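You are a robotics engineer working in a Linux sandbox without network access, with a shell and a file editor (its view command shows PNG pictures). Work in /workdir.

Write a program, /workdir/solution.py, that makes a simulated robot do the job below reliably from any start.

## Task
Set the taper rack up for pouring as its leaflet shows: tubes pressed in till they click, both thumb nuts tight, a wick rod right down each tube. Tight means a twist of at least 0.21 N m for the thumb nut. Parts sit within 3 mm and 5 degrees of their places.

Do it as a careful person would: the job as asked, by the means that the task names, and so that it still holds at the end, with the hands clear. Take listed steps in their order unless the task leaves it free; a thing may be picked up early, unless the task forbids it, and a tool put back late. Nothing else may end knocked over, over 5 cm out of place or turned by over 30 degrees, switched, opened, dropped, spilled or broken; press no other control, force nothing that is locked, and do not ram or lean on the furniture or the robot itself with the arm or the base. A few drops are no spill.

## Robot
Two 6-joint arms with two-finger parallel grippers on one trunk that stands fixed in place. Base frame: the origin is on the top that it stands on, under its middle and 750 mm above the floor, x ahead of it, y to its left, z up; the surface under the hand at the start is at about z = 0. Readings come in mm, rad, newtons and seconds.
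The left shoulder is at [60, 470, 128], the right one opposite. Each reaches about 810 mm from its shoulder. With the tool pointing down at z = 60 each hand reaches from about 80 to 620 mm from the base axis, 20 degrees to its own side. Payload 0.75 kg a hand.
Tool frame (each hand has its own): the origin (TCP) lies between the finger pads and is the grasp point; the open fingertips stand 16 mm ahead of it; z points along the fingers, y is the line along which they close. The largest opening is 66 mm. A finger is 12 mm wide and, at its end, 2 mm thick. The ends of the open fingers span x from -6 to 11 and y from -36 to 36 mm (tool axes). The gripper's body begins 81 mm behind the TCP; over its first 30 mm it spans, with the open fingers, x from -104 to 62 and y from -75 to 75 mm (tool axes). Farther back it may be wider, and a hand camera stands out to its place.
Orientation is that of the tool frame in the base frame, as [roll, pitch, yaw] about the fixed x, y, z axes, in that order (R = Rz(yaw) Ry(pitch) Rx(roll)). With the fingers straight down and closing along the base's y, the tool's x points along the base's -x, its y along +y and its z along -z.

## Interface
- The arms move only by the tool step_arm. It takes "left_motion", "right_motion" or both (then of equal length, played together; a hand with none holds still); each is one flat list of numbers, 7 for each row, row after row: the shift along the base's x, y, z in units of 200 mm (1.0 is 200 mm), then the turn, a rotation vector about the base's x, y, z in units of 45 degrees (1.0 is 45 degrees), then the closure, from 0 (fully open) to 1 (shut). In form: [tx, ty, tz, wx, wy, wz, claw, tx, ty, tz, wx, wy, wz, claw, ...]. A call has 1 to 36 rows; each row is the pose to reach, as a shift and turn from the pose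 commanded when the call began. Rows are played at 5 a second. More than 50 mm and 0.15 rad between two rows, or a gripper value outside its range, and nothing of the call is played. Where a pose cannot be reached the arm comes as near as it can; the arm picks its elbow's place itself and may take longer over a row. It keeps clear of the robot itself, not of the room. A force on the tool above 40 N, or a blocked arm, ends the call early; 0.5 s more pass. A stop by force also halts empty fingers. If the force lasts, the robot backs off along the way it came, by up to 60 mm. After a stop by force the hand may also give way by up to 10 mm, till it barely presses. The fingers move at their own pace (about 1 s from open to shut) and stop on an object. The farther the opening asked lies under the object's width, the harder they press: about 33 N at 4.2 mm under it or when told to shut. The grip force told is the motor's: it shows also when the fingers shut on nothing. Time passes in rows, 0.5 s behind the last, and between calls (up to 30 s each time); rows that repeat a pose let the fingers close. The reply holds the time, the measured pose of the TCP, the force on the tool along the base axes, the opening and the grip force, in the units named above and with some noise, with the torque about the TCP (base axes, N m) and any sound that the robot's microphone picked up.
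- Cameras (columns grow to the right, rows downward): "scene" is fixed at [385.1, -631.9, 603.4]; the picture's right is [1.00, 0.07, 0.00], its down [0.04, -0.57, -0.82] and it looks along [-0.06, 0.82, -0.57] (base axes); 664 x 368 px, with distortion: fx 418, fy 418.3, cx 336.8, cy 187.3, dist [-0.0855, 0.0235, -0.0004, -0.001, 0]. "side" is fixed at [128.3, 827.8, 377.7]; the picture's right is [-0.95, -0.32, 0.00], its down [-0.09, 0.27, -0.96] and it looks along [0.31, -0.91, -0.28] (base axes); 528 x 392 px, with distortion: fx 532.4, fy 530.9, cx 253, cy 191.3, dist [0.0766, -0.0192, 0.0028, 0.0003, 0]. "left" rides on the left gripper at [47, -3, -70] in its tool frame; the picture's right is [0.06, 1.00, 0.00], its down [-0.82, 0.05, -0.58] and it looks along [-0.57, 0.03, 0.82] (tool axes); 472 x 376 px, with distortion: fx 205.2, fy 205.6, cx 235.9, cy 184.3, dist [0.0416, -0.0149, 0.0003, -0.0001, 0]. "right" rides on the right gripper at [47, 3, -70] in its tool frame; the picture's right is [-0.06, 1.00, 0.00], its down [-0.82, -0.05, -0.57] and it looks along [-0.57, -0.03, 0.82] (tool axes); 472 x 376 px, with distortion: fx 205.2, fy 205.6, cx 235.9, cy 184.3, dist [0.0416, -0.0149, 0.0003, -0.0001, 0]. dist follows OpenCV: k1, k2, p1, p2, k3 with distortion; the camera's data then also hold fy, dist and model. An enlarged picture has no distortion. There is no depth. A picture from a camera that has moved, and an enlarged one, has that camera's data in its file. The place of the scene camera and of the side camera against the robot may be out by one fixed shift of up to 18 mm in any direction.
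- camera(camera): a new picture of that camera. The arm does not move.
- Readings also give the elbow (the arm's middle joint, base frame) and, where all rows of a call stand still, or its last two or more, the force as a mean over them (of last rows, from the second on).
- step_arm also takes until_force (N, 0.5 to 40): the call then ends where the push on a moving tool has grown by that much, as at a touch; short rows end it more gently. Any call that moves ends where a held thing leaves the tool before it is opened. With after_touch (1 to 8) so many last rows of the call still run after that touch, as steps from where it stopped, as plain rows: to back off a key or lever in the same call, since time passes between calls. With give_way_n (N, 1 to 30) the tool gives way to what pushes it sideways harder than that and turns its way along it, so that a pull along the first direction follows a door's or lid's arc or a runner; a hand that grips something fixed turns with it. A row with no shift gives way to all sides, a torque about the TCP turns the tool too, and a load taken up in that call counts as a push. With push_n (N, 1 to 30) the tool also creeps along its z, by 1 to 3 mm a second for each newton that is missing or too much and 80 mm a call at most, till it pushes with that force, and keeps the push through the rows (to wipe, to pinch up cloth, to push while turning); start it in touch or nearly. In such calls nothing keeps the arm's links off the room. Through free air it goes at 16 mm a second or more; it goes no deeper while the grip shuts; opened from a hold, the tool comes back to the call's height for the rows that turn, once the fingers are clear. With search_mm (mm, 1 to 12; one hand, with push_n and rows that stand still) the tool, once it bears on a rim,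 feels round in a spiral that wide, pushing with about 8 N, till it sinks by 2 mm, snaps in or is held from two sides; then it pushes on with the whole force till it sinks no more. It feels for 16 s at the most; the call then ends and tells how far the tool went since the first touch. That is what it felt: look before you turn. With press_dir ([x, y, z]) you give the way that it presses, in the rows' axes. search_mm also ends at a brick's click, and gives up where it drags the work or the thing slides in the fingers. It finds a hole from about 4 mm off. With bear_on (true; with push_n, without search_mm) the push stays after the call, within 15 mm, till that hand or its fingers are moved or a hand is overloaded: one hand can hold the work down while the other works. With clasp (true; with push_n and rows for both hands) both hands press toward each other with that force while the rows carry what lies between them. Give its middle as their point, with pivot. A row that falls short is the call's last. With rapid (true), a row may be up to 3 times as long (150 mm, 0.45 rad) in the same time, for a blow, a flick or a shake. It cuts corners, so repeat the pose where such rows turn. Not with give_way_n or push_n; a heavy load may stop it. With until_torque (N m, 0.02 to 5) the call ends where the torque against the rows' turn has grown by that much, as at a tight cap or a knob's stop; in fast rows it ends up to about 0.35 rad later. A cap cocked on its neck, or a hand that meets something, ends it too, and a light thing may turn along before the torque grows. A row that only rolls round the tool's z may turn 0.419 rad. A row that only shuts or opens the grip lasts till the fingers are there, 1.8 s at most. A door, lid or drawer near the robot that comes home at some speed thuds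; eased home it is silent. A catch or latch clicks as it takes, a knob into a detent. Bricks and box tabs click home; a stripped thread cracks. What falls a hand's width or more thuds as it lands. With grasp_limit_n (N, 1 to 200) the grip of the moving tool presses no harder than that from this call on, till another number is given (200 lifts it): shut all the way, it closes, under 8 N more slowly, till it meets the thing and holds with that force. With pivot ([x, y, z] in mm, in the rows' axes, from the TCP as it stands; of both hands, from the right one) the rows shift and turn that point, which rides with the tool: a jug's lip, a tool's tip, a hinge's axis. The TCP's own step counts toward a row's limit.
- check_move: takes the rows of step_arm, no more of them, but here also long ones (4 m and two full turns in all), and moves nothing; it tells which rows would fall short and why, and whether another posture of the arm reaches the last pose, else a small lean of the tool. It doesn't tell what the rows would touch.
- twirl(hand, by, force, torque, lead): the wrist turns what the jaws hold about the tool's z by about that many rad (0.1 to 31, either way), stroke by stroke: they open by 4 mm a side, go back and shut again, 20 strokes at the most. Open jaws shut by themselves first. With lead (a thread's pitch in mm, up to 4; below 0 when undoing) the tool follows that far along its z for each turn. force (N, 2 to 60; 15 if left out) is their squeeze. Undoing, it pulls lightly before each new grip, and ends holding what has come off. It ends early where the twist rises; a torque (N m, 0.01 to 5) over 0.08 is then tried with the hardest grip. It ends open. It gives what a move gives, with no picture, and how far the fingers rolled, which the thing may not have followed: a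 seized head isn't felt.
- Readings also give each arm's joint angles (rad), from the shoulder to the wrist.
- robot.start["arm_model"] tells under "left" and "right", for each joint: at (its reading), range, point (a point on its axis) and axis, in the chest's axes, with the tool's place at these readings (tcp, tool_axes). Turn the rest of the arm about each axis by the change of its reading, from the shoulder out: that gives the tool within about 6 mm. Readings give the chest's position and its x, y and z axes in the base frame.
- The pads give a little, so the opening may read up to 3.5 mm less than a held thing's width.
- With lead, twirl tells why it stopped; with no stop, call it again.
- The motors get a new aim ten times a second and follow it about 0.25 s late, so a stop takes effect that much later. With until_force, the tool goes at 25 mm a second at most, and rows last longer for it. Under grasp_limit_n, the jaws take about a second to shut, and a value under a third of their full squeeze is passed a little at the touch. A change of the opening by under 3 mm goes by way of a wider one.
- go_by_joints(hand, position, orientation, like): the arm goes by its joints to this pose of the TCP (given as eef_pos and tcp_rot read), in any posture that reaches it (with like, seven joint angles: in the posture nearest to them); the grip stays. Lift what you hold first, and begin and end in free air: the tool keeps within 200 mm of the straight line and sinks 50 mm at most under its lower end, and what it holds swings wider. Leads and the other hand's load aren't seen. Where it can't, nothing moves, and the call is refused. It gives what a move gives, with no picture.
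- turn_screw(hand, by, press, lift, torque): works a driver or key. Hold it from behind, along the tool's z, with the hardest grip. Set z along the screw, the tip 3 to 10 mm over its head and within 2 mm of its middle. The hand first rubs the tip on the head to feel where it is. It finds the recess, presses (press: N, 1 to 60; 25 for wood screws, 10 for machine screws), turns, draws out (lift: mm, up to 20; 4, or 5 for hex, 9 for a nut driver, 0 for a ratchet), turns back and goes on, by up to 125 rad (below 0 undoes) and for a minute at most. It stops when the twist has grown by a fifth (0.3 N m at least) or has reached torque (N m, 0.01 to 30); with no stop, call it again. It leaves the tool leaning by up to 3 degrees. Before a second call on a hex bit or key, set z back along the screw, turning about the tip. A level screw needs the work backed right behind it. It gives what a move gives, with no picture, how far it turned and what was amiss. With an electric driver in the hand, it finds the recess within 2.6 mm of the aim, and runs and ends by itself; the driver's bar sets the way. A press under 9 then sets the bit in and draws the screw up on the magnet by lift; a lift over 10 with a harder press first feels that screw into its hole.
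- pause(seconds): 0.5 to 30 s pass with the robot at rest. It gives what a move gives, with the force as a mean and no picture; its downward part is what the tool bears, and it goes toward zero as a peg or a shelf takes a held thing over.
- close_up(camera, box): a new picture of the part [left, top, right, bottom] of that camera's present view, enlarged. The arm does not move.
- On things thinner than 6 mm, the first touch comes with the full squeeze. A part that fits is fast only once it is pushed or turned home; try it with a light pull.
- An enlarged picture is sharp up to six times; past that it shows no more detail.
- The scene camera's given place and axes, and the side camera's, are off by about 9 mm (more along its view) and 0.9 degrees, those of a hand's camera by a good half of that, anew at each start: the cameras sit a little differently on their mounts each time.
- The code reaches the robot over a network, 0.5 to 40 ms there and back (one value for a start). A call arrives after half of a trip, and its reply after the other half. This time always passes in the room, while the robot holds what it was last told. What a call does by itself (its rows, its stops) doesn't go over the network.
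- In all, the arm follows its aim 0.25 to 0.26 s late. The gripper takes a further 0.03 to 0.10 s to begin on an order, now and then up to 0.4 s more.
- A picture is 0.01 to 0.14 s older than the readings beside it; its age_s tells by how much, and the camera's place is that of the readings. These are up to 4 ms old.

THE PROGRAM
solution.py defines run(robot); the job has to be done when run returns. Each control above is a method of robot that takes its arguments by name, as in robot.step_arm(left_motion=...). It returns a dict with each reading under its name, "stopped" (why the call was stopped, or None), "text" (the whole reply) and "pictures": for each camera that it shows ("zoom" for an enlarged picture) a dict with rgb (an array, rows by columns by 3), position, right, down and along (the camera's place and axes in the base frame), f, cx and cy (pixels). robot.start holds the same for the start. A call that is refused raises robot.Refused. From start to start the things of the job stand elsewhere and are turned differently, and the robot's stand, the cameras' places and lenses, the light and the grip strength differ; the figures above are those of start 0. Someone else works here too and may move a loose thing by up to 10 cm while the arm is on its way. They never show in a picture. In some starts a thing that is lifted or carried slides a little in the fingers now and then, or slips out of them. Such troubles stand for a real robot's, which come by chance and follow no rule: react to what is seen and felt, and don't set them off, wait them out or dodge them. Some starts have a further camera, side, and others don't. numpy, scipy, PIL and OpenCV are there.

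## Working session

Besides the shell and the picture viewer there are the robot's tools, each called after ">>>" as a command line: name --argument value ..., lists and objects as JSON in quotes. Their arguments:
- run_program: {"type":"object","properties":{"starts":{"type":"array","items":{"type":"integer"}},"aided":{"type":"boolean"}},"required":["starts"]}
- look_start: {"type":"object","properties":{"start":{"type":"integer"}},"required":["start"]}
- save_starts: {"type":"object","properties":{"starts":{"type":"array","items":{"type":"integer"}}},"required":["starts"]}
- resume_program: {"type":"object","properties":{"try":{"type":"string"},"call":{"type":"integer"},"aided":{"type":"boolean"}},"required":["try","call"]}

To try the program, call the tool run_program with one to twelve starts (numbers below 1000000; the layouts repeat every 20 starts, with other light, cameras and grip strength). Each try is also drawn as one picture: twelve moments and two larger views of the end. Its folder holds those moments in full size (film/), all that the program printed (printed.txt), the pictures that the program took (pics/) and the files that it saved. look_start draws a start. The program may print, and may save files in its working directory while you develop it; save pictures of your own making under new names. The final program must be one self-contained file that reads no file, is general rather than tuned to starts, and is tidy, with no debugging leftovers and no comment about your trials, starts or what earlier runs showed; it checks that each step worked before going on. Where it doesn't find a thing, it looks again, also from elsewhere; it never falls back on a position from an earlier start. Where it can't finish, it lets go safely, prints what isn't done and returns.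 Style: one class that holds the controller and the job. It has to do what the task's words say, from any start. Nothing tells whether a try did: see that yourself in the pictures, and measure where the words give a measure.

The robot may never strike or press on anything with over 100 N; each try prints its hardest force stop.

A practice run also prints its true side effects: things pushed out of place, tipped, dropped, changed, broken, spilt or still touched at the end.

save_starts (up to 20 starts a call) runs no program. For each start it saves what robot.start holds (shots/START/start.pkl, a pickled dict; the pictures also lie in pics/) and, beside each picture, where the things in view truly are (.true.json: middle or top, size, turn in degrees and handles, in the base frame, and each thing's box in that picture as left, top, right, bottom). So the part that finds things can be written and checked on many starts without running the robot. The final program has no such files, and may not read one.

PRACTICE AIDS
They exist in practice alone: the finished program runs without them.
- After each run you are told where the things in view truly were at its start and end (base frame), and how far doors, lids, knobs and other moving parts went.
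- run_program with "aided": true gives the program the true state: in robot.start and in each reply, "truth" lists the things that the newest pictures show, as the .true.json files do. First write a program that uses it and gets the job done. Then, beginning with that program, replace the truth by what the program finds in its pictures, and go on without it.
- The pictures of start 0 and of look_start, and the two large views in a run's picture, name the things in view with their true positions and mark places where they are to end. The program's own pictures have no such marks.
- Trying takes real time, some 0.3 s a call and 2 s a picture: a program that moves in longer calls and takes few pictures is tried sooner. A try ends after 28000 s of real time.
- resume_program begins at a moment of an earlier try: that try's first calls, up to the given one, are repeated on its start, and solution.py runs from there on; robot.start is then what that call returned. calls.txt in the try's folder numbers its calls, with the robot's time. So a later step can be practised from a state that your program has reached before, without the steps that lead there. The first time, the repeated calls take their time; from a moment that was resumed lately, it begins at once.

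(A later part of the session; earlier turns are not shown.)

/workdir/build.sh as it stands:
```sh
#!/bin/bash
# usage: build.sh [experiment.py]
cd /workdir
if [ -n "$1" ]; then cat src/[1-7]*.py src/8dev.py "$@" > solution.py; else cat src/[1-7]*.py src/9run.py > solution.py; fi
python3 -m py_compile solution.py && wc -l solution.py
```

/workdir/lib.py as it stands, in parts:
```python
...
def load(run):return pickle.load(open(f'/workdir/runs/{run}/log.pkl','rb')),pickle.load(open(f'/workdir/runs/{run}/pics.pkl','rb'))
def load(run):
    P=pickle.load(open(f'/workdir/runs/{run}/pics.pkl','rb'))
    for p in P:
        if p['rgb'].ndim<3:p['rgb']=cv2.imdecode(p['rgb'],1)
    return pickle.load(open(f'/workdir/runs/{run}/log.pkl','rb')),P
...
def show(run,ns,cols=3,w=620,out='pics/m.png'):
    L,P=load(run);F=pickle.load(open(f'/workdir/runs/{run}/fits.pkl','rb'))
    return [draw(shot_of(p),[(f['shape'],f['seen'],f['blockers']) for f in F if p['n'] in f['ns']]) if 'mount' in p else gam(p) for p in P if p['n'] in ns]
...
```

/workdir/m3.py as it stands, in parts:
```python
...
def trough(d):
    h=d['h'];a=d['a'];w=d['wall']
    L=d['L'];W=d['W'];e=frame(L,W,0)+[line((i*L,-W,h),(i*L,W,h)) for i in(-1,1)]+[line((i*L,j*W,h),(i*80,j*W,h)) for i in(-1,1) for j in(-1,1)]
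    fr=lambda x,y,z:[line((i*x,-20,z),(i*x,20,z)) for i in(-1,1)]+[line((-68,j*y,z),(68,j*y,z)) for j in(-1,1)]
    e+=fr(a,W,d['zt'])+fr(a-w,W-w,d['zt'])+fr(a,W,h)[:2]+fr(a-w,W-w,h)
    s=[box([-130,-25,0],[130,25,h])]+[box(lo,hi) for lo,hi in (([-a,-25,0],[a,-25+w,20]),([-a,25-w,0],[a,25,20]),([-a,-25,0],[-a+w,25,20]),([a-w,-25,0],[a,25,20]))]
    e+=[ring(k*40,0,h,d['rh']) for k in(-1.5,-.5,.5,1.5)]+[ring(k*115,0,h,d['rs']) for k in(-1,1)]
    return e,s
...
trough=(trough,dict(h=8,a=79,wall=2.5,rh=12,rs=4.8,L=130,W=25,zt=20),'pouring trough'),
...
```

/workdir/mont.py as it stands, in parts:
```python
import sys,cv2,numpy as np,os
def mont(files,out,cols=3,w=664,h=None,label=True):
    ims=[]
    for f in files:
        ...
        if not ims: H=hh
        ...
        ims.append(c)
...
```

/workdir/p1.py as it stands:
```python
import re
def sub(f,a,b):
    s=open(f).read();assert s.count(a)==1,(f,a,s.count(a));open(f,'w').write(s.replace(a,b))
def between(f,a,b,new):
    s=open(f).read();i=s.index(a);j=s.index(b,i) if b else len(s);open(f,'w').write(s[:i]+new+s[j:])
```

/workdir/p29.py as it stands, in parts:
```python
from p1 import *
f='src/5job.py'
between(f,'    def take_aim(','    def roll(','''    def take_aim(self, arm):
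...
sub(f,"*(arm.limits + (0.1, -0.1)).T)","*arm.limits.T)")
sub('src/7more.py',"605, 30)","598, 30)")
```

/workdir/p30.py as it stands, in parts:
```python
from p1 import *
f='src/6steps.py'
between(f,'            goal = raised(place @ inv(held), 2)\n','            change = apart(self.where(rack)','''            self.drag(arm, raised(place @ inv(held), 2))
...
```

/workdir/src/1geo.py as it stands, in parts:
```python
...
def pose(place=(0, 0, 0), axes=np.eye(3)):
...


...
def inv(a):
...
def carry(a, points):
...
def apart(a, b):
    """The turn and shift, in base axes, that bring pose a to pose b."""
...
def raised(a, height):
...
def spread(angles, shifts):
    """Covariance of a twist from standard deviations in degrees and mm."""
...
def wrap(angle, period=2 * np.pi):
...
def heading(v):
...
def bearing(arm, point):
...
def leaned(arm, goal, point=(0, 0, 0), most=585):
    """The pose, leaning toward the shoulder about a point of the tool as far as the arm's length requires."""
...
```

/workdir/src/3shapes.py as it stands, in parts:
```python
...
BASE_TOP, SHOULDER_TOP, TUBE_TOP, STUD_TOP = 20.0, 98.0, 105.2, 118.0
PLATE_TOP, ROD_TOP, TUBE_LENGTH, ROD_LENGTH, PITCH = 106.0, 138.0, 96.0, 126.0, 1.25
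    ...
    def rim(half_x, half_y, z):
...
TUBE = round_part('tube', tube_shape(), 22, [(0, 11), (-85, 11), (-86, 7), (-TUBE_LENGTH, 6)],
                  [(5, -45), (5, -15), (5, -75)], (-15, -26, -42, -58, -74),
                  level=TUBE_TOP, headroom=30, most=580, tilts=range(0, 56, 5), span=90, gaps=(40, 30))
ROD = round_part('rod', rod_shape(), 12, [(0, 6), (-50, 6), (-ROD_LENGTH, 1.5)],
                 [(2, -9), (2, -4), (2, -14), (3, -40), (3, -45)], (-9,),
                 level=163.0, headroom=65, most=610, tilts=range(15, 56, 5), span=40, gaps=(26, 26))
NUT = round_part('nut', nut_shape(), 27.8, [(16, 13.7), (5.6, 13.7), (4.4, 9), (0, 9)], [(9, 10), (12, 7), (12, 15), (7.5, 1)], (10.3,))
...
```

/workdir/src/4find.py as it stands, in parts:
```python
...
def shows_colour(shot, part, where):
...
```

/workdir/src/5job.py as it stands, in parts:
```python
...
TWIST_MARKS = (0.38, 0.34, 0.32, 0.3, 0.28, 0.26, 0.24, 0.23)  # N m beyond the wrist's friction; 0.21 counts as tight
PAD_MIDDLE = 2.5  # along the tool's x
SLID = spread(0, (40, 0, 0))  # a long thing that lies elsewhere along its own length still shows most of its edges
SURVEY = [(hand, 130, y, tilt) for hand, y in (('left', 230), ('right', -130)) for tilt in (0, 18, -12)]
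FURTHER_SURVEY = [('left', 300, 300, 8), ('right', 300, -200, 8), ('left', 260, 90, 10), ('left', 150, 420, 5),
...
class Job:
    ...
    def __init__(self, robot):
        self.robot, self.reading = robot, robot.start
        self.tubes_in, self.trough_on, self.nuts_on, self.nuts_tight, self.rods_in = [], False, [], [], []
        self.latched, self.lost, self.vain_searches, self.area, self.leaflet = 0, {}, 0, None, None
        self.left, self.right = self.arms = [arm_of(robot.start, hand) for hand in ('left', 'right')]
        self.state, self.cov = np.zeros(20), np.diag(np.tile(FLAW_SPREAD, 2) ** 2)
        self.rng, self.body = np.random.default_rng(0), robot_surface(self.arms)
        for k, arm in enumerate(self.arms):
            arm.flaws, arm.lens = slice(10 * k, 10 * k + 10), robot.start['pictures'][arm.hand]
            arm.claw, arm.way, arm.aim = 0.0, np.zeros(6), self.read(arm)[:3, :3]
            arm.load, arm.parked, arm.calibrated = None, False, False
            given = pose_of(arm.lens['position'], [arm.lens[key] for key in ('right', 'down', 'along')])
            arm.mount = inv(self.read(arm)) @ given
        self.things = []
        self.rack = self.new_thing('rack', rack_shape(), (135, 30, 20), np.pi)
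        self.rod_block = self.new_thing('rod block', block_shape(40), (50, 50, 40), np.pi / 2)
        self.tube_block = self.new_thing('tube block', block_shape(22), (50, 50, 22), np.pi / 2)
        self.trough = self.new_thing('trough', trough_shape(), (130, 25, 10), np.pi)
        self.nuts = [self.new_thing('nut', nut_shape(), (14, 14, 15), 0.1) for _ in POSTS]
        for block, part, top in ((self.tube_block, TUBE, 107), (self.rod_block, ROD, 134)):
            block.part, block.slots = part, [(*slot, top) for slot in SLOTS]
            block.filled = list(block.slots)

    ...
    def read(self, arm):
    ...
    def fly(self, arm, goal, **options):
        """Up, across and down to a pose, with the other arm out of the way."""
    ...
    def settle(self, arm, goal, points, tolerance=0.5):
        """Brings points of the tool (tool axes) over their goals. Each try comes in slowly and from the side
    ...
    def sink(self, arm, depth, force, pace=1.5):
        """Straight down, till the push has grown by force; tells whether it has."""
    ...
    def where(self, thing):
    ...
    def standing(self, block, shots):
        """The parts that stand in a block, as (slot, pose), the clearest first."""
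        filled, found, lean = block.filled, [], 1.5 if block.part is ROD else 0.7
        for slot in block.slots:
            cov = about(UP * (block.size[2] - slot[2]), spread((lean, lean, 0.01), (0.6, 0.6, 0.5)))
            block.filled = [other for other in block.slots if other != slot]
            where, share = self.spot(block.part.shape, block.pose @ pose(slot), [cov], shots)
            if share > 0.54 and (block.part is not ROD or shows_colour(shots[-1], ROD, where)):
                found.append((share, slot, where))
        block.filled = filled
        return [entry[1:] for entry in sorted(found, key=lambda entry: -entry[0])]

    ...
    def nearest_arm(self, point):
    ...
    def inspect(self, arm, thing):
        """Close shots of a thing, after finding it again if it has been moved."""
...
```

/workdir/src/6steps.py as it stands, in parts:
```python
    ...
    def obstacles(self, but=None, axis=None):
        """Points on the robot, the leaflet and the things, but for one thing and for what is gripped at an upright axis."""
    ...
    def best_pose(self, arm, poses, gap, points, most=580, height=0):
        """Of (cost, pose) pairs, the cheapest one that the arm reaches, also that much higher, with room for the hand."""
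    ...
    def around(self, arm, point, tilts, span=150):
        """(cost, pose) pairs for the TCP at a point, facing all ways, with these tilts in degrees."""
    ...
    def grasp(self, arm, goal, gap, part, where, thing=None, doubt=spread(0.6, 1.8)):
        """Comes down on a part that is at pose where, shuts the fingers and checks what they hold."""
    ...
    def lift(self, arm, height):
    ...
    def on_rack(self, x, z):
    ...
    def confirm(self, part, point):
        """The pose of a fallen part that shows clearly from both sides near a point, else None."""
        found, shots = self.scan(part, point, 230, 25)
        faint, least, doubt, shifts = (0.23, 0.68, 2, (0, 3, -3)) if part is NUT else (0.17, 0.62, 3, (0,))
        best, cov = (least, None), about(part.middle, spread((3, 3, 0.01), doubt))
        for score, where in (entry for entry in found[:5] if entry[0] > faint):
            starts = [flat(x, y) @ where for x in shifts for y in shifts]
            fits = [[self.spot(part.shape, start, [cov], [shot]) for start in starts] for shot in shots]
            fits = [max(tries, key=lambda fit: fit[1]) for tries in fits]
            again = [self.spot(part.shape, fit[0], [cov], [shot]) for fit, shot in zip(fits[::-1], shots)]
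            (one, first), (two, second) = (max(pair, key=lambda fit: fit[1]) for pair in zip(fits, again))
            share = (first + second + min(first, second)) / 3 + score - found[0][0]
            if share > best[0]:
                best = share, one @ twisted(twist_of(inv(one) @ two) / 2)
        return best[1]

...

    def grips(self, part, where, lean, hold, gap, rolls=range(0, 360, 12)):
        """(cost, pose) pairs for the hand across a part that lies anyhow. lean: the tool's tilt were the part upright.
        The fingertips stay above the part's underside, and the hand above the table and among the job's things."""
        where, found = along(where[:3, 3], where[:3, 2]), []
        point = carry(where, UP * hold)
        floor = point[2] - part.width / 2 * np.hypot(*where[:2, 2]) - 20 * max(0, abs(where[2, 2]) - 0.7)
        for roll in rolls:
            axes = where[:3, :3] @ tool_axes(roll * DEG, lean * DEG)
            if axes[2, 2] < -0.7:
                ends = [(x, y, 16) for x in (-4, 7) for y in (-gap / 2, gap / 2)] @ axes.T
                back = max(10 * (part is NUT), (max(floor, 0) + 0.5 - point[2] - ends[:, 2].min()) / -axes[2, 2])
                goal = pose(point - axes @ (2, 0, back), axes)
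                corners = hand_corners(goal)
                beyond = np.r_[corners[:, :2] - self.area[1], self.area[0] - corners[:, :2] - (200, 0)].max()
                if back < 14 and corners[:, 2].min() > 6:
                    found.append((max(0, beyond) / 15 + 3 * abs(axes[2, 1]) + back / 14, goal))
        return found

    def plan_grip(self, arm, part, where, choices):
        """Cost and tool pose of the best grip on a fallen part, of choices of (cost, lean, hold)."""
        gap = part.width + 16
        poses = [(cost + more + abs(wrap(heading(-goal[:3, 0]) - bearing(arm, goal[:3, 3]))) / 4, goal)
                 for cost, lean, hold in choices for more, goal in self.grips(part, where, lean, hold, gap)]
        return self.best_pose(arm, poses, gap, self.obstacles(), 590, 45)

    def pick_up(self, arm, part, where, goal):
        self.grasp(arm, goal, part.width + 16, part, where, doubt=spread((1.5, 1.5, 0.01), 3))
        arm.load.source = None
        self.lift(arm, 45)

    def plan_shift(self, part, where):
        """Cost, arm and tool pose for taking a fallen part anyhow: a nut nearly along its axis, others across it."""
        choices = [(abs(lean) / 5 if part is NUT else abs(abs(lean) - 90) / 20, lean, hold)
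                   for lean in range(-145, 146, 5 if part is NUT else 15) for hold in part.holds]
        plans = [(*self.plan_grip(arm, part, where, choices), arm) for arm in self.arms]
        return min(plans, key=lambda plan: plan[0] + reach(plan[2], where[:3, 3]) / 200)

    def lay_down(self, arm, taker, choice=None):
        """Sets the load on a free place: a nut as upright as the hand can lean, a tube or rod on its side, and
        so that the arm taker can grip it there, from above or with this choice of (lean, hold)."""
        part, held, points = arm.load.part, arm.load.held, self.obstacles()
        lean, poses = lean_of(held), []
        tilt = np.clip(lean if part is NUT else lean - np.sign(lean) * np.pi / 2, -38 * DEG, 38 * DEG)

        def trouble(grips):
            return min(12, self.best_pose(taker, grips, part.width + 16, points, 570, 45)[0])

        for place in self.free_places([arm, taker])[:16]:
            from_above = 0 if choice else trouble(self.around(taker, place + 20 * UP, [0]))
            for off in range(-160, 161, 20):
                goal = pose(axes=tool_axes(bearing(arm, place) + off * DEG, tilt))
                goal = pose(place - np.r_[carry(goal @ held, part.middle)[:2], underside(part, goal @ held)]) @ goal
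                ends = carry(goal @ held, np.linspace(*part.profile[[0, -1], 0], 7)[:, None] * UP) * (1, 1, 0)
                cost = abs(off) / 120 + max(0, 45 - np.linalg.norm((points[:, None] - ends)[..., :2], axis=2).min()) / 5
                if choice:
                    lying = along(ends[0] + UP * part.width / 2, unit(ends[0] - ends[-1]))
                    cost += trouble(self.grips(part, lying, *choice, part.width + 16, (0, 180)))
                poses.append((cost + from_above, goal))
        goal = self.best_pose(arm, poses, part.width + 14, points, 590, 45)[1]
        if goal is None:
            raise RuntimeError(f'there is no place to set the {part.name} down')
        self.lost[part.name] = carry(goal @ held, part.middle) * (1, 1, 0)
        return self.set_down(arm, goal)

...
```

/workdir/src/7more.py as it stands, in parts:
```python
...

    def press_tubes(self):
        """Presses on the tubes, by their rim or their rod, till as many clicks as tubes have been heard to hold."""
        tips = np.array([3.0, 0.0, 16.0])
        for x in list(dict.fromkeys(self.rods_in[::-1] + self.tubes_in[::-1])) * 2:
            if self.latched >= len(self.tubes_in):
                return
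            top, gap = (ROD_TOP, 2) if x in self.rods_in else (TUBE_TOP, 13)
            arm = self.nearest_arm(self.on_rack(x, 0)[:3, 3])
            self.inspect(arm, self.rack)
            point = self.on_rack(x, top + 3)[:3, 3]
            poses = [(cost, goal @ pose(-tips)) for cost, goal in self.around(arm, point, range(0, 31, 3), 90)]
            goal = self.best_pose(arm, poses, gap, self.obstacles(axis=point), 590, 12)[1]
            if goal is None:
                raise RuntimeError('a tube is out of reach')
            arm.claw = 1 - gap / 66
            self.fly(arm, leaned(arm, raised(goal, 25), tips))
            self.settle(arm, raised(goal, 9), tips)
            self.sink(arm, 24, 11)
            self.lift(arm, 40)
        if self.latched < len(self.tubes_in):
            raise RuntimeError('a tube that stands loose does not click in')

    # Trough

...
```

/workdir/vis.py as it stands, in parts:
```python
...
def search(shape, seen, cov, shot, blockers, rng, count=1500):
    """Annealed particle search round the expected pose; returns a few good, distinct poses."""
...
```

View /workdir/pics/m.png

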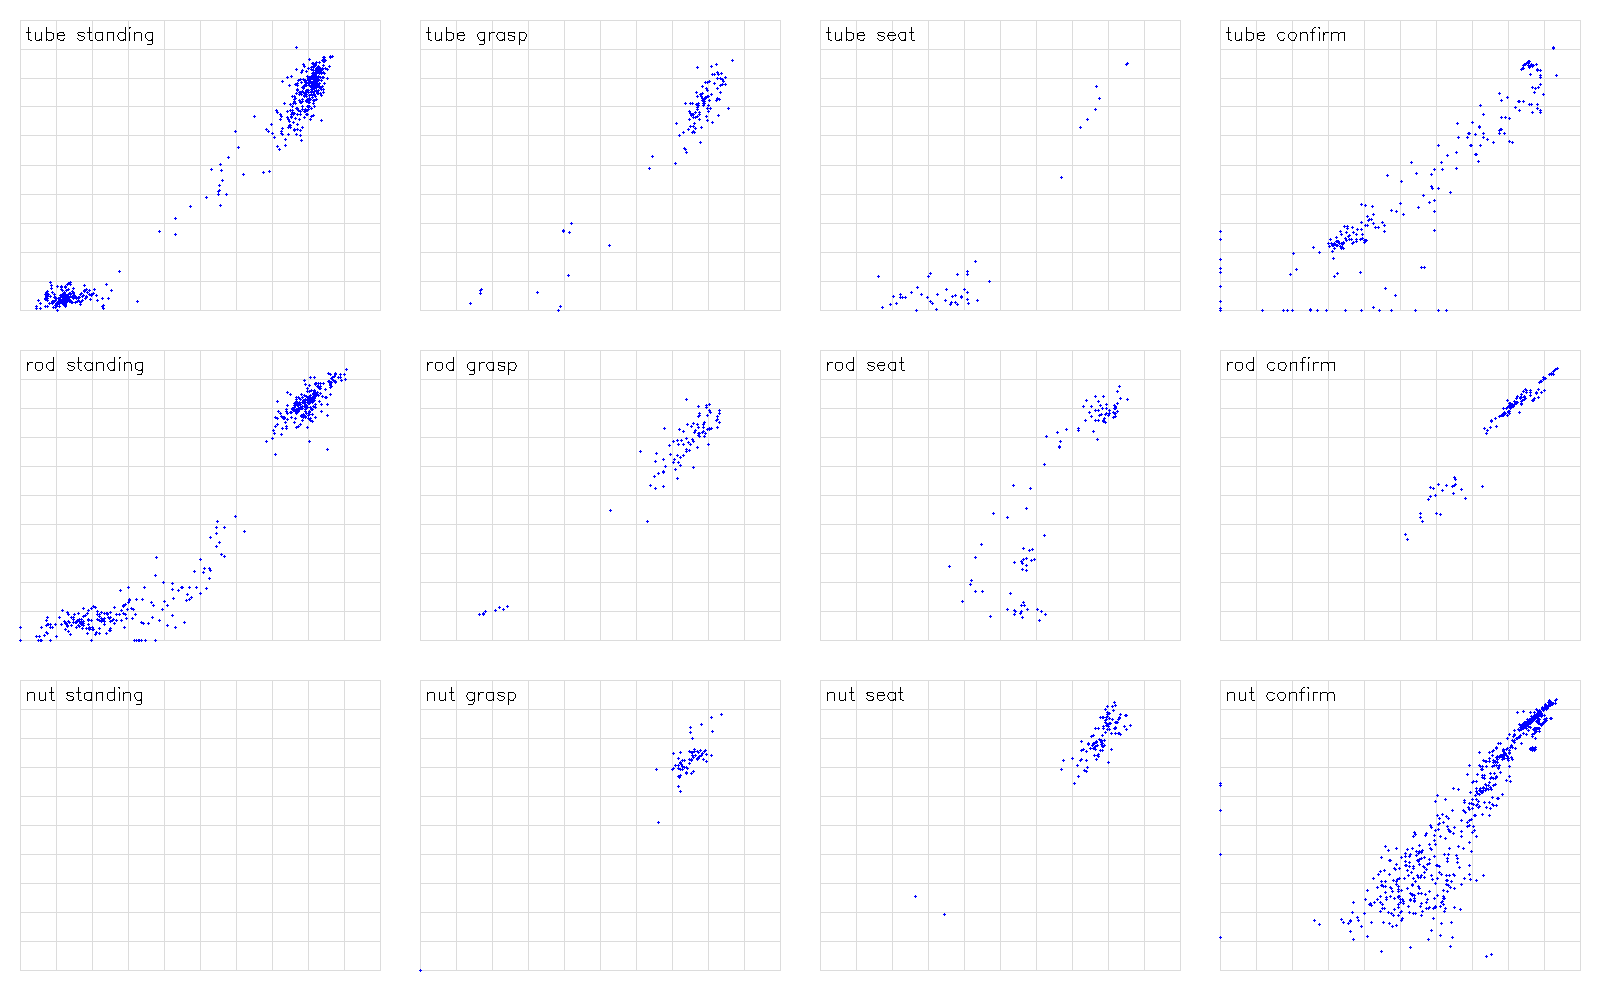

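```bash
cd /workdir; python3 - <<'E'
import glob,re,pickle
import numpy as np
for f in sorted(glob.glob('runs/0[123]*/out.txt')):
    L=[l for l in open(f) if 'TRUE' not in l]
    for i,l in enumerate(L):
        if 'has left the fingers' in l and not any('forced drop' in x for x in L[max(0,i-4):i]):
            n=[int(x.split()[0][1:]) for x in L[:i] if x.startswith('#')][-1]
            g=[int(x.split()[0][1:]) for x in L[:i] if 'grasp miss' in x]
            n2=[int(x.split()[0][1:]) for x in L[i:] if x.startswith('#')][:1]
            cf=next((x for x in L[i:] if '  confirm' in x and 'None' not in x or 'grasp miss' in x),'')
            print(f[5:-8],l.split()[3],'grasp',g[-1:],'next',n2,re.sub(r'array|\s+',' ',cf)[10:85] if 'confirm' in cf else '-','|',L[-1][:40].strip())
E
grep -v "TRUE\|  spot\|settle\|lift \|over stud\|stroke\|locate" runs/033_start113/out.txt | awk '/forced drop nut/,0' | cut -c1-150 | head -24
```

```text
018_start30 has grasp [199] next [210] - | 
018_start33 has grasp [107] next [118] - | 
020_start8 nut grasp [256] next [259] confirm ( ([ 301.97, -182.81, 8.51]),  ([ 0. , -0.01, 1. ]))  | Not done: 1 rods to put in.
023_start8 has grasp [165] next [168] confirm ( ([ 351.74, -141.19, 7.77]),  ([-0. , 0.01, 1. ]))  | #258 t531   down at [ 230.03 -170.16
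023_start8 nut grasp [186] next [196] - | #258 t531   down at [ 230.03 -170.16
025_start18 nut grasp [278] next [280] confirm ( ([248.42, 19.46, 7.54]),  ([ 0.01, -0.01, 1. ]))  | The rack is set up.
031_start20 tube grasp [148] next [150] confirm ( ([560.94, 340.83, 16.12]),  ([ 0.14, 0.99, -0.08]))  | Not done: 1 tubes to click in, 1 trough
031_start25 tube grasp [108] next [112] confirm ( ([470.56, 171.36, 16.22]),  ([ 0.35, 0.93, -0.13]))  | Not done: 2 tubes to click in, 1 trough
032_start25 nut grasp [175] next [178] confirm ( ([125.84, 301.13, 7.86]),  ([ 0. , 0.01, -1. ]))  | The rack is set up.
032_start25 nut grasp [377] next [379] confirm ( ([201.65, -27.67, 8.9 ]),  ([-0. , 0.01, 1. ]))  | The rack is set up.
032_start25 nut grasp [421] next [424] confirm ( ([204.5 , -32.71, 9.52]),  ([0. , 0.02, 1. ]))  | The rack is set up.
033_start103 tube grasp [50] next [52] - | Not done: 1 tubes to click in, 1 trough
033_start104 rod grasp [618] next [635]  confirm ( ([192.65, 338.17, 6.26]),  ([ 0.15, -0.99, 0.03]))  | Not done: 1 tubes to click in.
033_start106 nut grasp [316] next [318] confirm ( ([251.37, 273.26, 8.49]),  ([-0. , 0.01, -1. ]))  | The rack is set up.
033_start118 tube grasp [205] next [216] confirm ( ([328.08, 151.18, 66.51]),  ([ 0. , -0.01, 1. ]))  | Not done: 4 tubes to click in, 1 trough
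forced drop nut [241. 246. 194.]
#351 t574    step_arm STOP None HEARD thud
Trying again: the nut has left the fingers.
#353 t576 ===== set_nut
#357 t582   scan nut [238.8 237.9   0. ] (350, 150) 7.8s 0.21 [231. 113. 123.] [0.02 0.92 0.39]; 0.19 [230. 110. 124.] [ 0.17 -0.34 -0.93]; 0.12 [231.
#361 t591   scan nut [230.72 112.57 123.32] (230, 25) 9.0s 0.09 [240.  85. 110.] [-0.01  0.03 -1.  ]; 0.09 [235. 108. 121.] [-0.65  0.15  0.74]; 0.08 
#361 t591   confirm None
#365 t599   scan nut [280.   218.86   0.  ] (350, 150) 9.7s 0.24 [228.  68.  96.] [ 0.03 -0.03 -1.  ]; 0.24 [233. 109. 121.] [-0.14  0.56  0.82]; 0.22
#369 t609   scan nut [228.32  67.94  95.86] (230, 25) 10.1s 0.08 [240.  85. 114.] [-0.1  -0.03  0.99]; 0.07 [240.  85. 112.] [ 0.02 -0.01 -1.  ];
#369 t609   confirm None
#373 t618   scan nut [130.   218.86   0.  ] (350, 150) 8.6s 0.21 [237.  82. 111.] [ 0.02 -0.01  1.  ]; 0.19 [239.  81. 113.] [ 0.02  0.01 -1.  ]; 0.17
#379 t628   scan nut [280.   362.36   0.  ] (350, 150) 11.5s 0.14 [327. 298.  18.] [-0.79  0.3  -0.53]; 0.13 [334. 318.  20.] [-0.72  0.41 -0.56]; 0.1
#385 t641   scan nut [130.   362.36   0.  ] (350, 150) 13.4s 0.26 [ 47. 357.  15.] [-0.98 -0.22  0.04]; 0.25 [ 46. 355.  11.] [ 0.03 -0.2  -0.98]; 0.2
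#391 t653   scan nut [ 46.66 357.42  14.64] (230, 25) 11.6s 0.25 [ 48. 362.  13.] [-0.98 -0.19  0.  ]; 0.21 [ 45. 362.  14.] [0.94 0.3  0.17];
#391 t653   confirm (array([ 46.8 , 358.94,  13.73]), array([-0.98, -0.2 ,  0.  ]))
#391 t653   plan_grip left 59 14.8 ('lean -50 tilt 41', array([-8.96,  1.9 , 15.37])) 0.0s
#391 t653   plan_grip right 59 inf None 0.0s
Trying again: the arm does not get where it should.
#395 t664 ===== set_nut
Trying again: the arm does not get where it should.
#401 t690 ===== set_nut
Trying again: the arm does not get where it should.
#407 t718 ===== set_nut
Trying again: the arm does not get where it should.
```

```bash
cd /workdir; for s in 101 102 110; do echo == $s; grep -v "TRUE\|settle\|lift \|over stud\|stroke" runs/033_start$s/out.txt | awk '/forced drop trough/,0' | cut -c1-130 | head -14; done; python3 - <<'E'
from lib import *
import re
ims=[]
for s in (101,102,110):
    run=f'033_start{s}';T=open(f'runs/{run}/out.txt').read();n=int(re.search(r'forced drop trough.*?#(\d+)',T,re.S)[1])
    L,P=load(run);ps=[p for p in P if p['n']>n and p['f']<260][:4]
    ims+=show(run,[p['n'] for p in ps])
mont(ims,'pics/m.png',4,420)
E
```

```text
== 101
forced drop trough [377.  26. 181.]
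#196 t323    step_arm STOP None HEARD pop
Trying again: the trough has left the fingers.
#198 t326 ===== set_trough
#201 t328   spot 0.51 [ -6.33  -2.22   0.73   2.28   6.38 -24.48]
seat trough 0 [  2.3   6.4 -24.5]
#205 t331   spot 0.41 [-0.11 -0.51  0.2   0.38 -0.1  -1.12]
Trying again: the trough is no longer where it was seen.
#207 t334 ===== set_trough
#210 t336   spot 0.51 [ -8.07  -4.85   0.96  -0.47   6.75 -21.81]
seat trough 0 [ -0.5   6.7 -21.8]
#214 t339   spot 0.40 [-0.04 -0.32  0.26  1.58  3.68 -0.44]
Trying again: the trough is no longer where it was seen.
#216 t342 ===== set_trough
== 102
forced drop trough [230.  89. 193.]
#146 t244    step_arm STOP None HEARD thud
Trying again: the trough has left the fingers.
#148 t247 ===== set_trough
#151 t249   spot 0.45 [ -6.1   -1.45   0.25  -3.69   4.58 -21.04]
seat trough 0 None
#155 t255 locate left trough False 0.33 [264.  96. 132.] moved [ 0.03 -0.04 -0.68 26.79  2.96  0.08]
#157 t257 locate left trough False 0.27 [160. 212. 132.] moved [ -0.01   0.04  -0.07 -58.68   3.53   0.58]
#161 t270 locate left trough False 0.35 [240. 124. 132.] moved [  0.    -0.    -0.72 -14.73   3.92   0.18]
#163 t273 locate left trough False 0.28 [136. 240. 132.] moved [   0.03    0.08   -0.41 -142.16    4.77    0.62]
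#168 t287 locate left trough False 0.36 [280.  80. 132.] moved [ 0.04 -0.02 -1.03 11.03  4.62  0.28]
#170 t290 locate left trough False 0.31 [184. 204. 126.] moved [   0.05    0.04    5.48 -119.92    5.07    0.6 ]
#174 t303 locate left trough False 0.30 [248. 128. 138.] moved [-0.05  0.04 -6.69 -9.54 15.76  0.22]
#176 t305 locate left trough False 0.31 [140. 240. 132.] moved [  0.01  -0.06  -2.08 -98.29   8.79  -0.13]
== 110
forced drop trough [355.  59. 177.]
Trying again: the trough has left the fingers.
#175 t288 ===== set_trough
#178 t291   spot 0.34 [-0.18 -3.63  0.12  1.71  6.94  2.07]
seat trough 0 None
#182 t297 locate left trough False 0.30 [316.  16. 144.] moved [-0.01 -0.01  0.65 44.61  6.05 -0.  ]
#184 t299 locate left trough False 0.34 [184. 100. 150.] moved [   0.02   -0.02   -1.01 -115.25   -3.47   -0.03]
#188 t311 locate left trough False 0.32 [252.  68. 150.] moved [  0.01   0.04  -2.98 -39.81   9.07   0.05]
#192 t323 locate left trough False 0.28 [332.  20. 150.] moved [-0.02 -0.02  6.03 18.6  -5.32 -0.92]
#194 t325 locate left trough False 0.23 [468. -60. 156.] moved [   0.01   -0.12    3.17 -139.77  -39.13   -0.58]
#196 t329 locate left trough False 0.32 [196. 100. 150.] moved [  -0.02   -0.01   -2.02 -105.9     5.46   -0.04]
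#200 t338 locate left trough False 0.12 [204.  20.  96.] moved [ 0.   -0.01 -0.89  2.2   0.54  0.06]
#202 t340 locate left trough False 0.11 [188. 176.  96.] moved [ -0.     0.    -1.37 -37.03  -0.45  -0.02]
#208 t353 locate left trough False 0.24 [252. 108.   6.] moved [ -0.01  -0.01   8.52  34.82 -23.41   0.02]
```

View /workdir/pics/m.png

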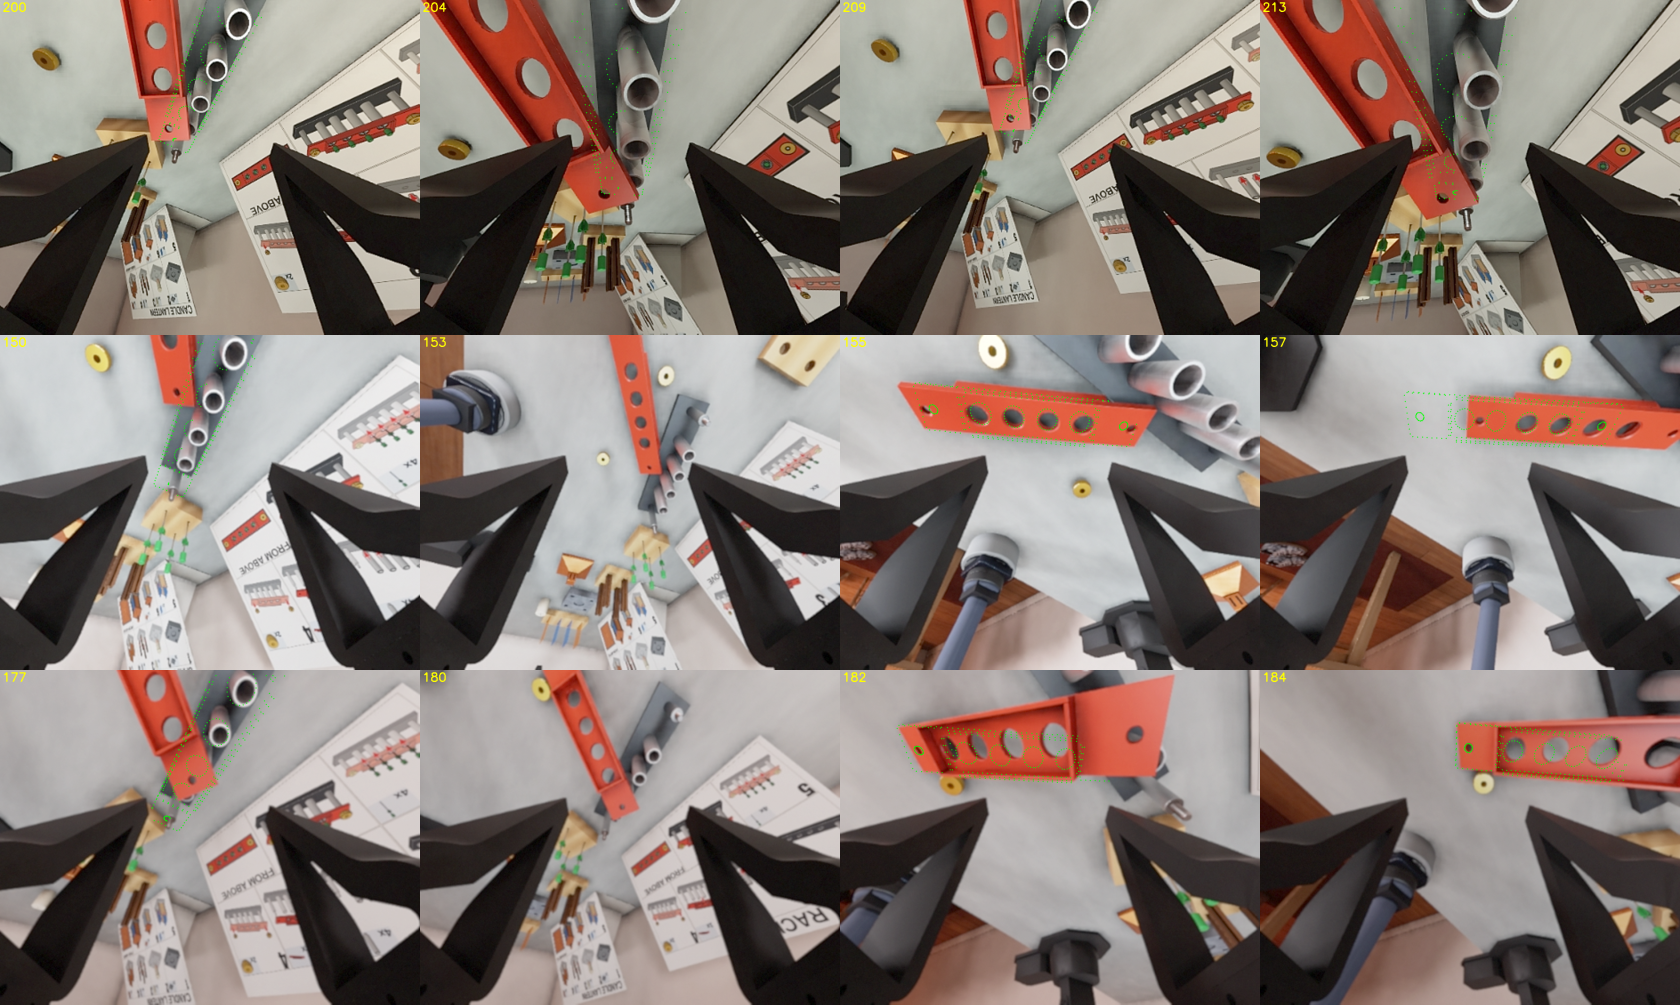

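```bash
cd /workdir; cat > p31.py <<'E'
from p1 import *
f='src/5job.py'
sub(f,'''            if share > 0.54 and (block.part is not ROD or shows_colour(shots[-1], ROD, where)):''',
'''            if share > (0.54 if slot in filled else 0.67) and (block.part is TUBE or shows_colour(shots[-1], ROD, where)):''')
sub(f,'''        self.latched, self.lost, self.vain_searches, self.area, self.leaflet = 0, {}, 0, None, None
''','''        self.latched, self.area, self.leaflet = 0, None, None
        self.lost, self.vain_searches, self.tried_grips = {}, 0, []
''')
f='src/6steps.py'
sub(f,"else (0.17, 0.62, 3, (0,))","else (0.24, 0.62, 3, (0,))")
sub(f,'''            if share > best[0]:
                best = share, one''','''            off = np.abs(carry(inv(self.where(self.rack)) @ one, part.middle))
            if share > best[0] and not (part is not NUT and one[2, 2] > 0.9 and off[0] < 80 and off[1] < 15):
                best = share, one''')
sub(f,'''        """The pose of a fallen part that shows clearly from both sides near a point, else None."""''',
'''        """The pose of a fallen part that shows clearly from both sides near a point, else None. Tubes and rods
        that stand in the rack do not count."""''')
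sub(f,"rolls=range(0, 360, 12)):","rolls=range(0, 360, 6)):")
between(f,'    def plan_grip(','    def plan_shift(','''    def plan_grip(self, arm, part, where, choices):
        """Cost and tool pose of the best grip on a fallen part, of choices of (cost, lean, hold). Grips like
        those that were tried before cost more."""
        gap, poses = part.width + ROOM_ROUND_FALLEN, []
        for cost, lean, hold in choices:
            for more, goal in self.grips(part, where, lean, hold, gap):
                more += 3 * sum(np.abs(apart(goal, tried) * (50, 50, 50, 1, 1, 1)).max() < 8 for tried in self.tried_grips)
                poses.append((cost + more + abs(wrap(heading(-goal[:3, 0]) - bearing(arm, goal[:3, 3]))) / 4, goal))
        return self.best_pose(arm, poses, gap, self.obstacles(), 590, 45)

    def pick_up(self, arm, part, where, goal):
        self.tried_grips.append(goal)
        self.grasp(arm, goal, part.width + ROOM_ROUND_FALLEN, part, where, doubt=spread((1.5, 1.5, 0.01), 3))
        arm.load.source, self.tried_grips = None, []
        self.lift(arm, 45)

''')
sub(f,"self.best_pose(taker, grips, part.width + 16, points","self.best_pose(taker, grips, part.width + ROOM_ROUND_FALLEN, points")
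sub(f,"*choice, part.width + 16, (0, 180))","*choice, part.width + ROOM_ROUND_FALLEN, (0, 180))")
sub('src/5job.py',"PAD_MIDDLE = 2.5  # along the tool's x\n","PAD_MIDDLE = 2.5  # along the tool's x\nROOM_ROUND_FALLEN = 13  # how much wider than a fallen part the jaws open\n")
f='src/7more.py'
between(f,'    def press_tubes(','    # Trough','''    def press_tube(self, x):
        """Presses with the fingertips on a tube's rod, or else on its rim."""
        tips, (top, gap) = np.array([3.0, 0.0, 16.0]), (ROD_TOP, 2) if x in self.rods_in else (TUBE_TOP, 13)
        arm = self.nearest_arm(self.on_rack(x, 0)[:3, 3])
        self.inspect(arm, self.rack)
        point = self.on_rack(x, top + 3)[:3, 3]
        poses = [(cost, goal @ pose(-tips)) for cost, goal in self.around(arm, point, range(0, 31, 3), 90)]
        goal = self.best_pose(arm, poses, gap, self.obstacles(axis=point), 590, 12)[1]
        if goal is None:
            raise RuntimeError('a tube is out of reach')
        arm.claw = 1 - gap / 66
        self.fly(arm, leaned(arm, raised(goal, 25), tips))
        self.settle(arm, raised(goal, 9), tips)
        self.sink(arm, 24, 11)
        self.lift(arm, 40)

    def press_tubes(self):
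        """Presses the tubes till as many clicks hold as there are tubes; one that this pops out is pressed again."""
        for x in list(dict.fromkeys(self.rods_in[::-1] + self.tubes_in[::-1])) * 2:
            latched = self.latched
            if latched >= len(self.tubes_in):
                return
            for _ in range(4):
                self.press_tube(x)
                if self.latched >= latched:
                    break
        if self.latched < len(self.tubes_in):
            raise RuntimeError('a tube that stands loose does not click in')

''')
E
python3 p31.py; cat > x_drop2.py <<'E'
def experiment(s):
    rng=np.random.default_rng(int(abs(s.reading['left_eef_pos'][0]*10+s.reading['right_eef_pos'][1]*100+s.reading['pictures']['left']['rgb'].sum())))
    def d():
        k=int(rng.choice([0,0,1,2]));return k,round(rng.uniform(*[(.5,1),(.2,1),(.1,.5)][k]),2)
    s.drops={('tube',int(rng.integers(1,5))):d(),('nut',int(rng.integers(1,3))):d(),('rod',int(rng.integers(1,5))):d()}
    if rng.random()<.5:s.drops['trough',1]=(int(rng.integers(2)),round(rng.uniform(.5,1),2))
    print('drops',s.drops);s.run()
E
./build.sh x_drop2.py
```

```text
2136 solution.py
```

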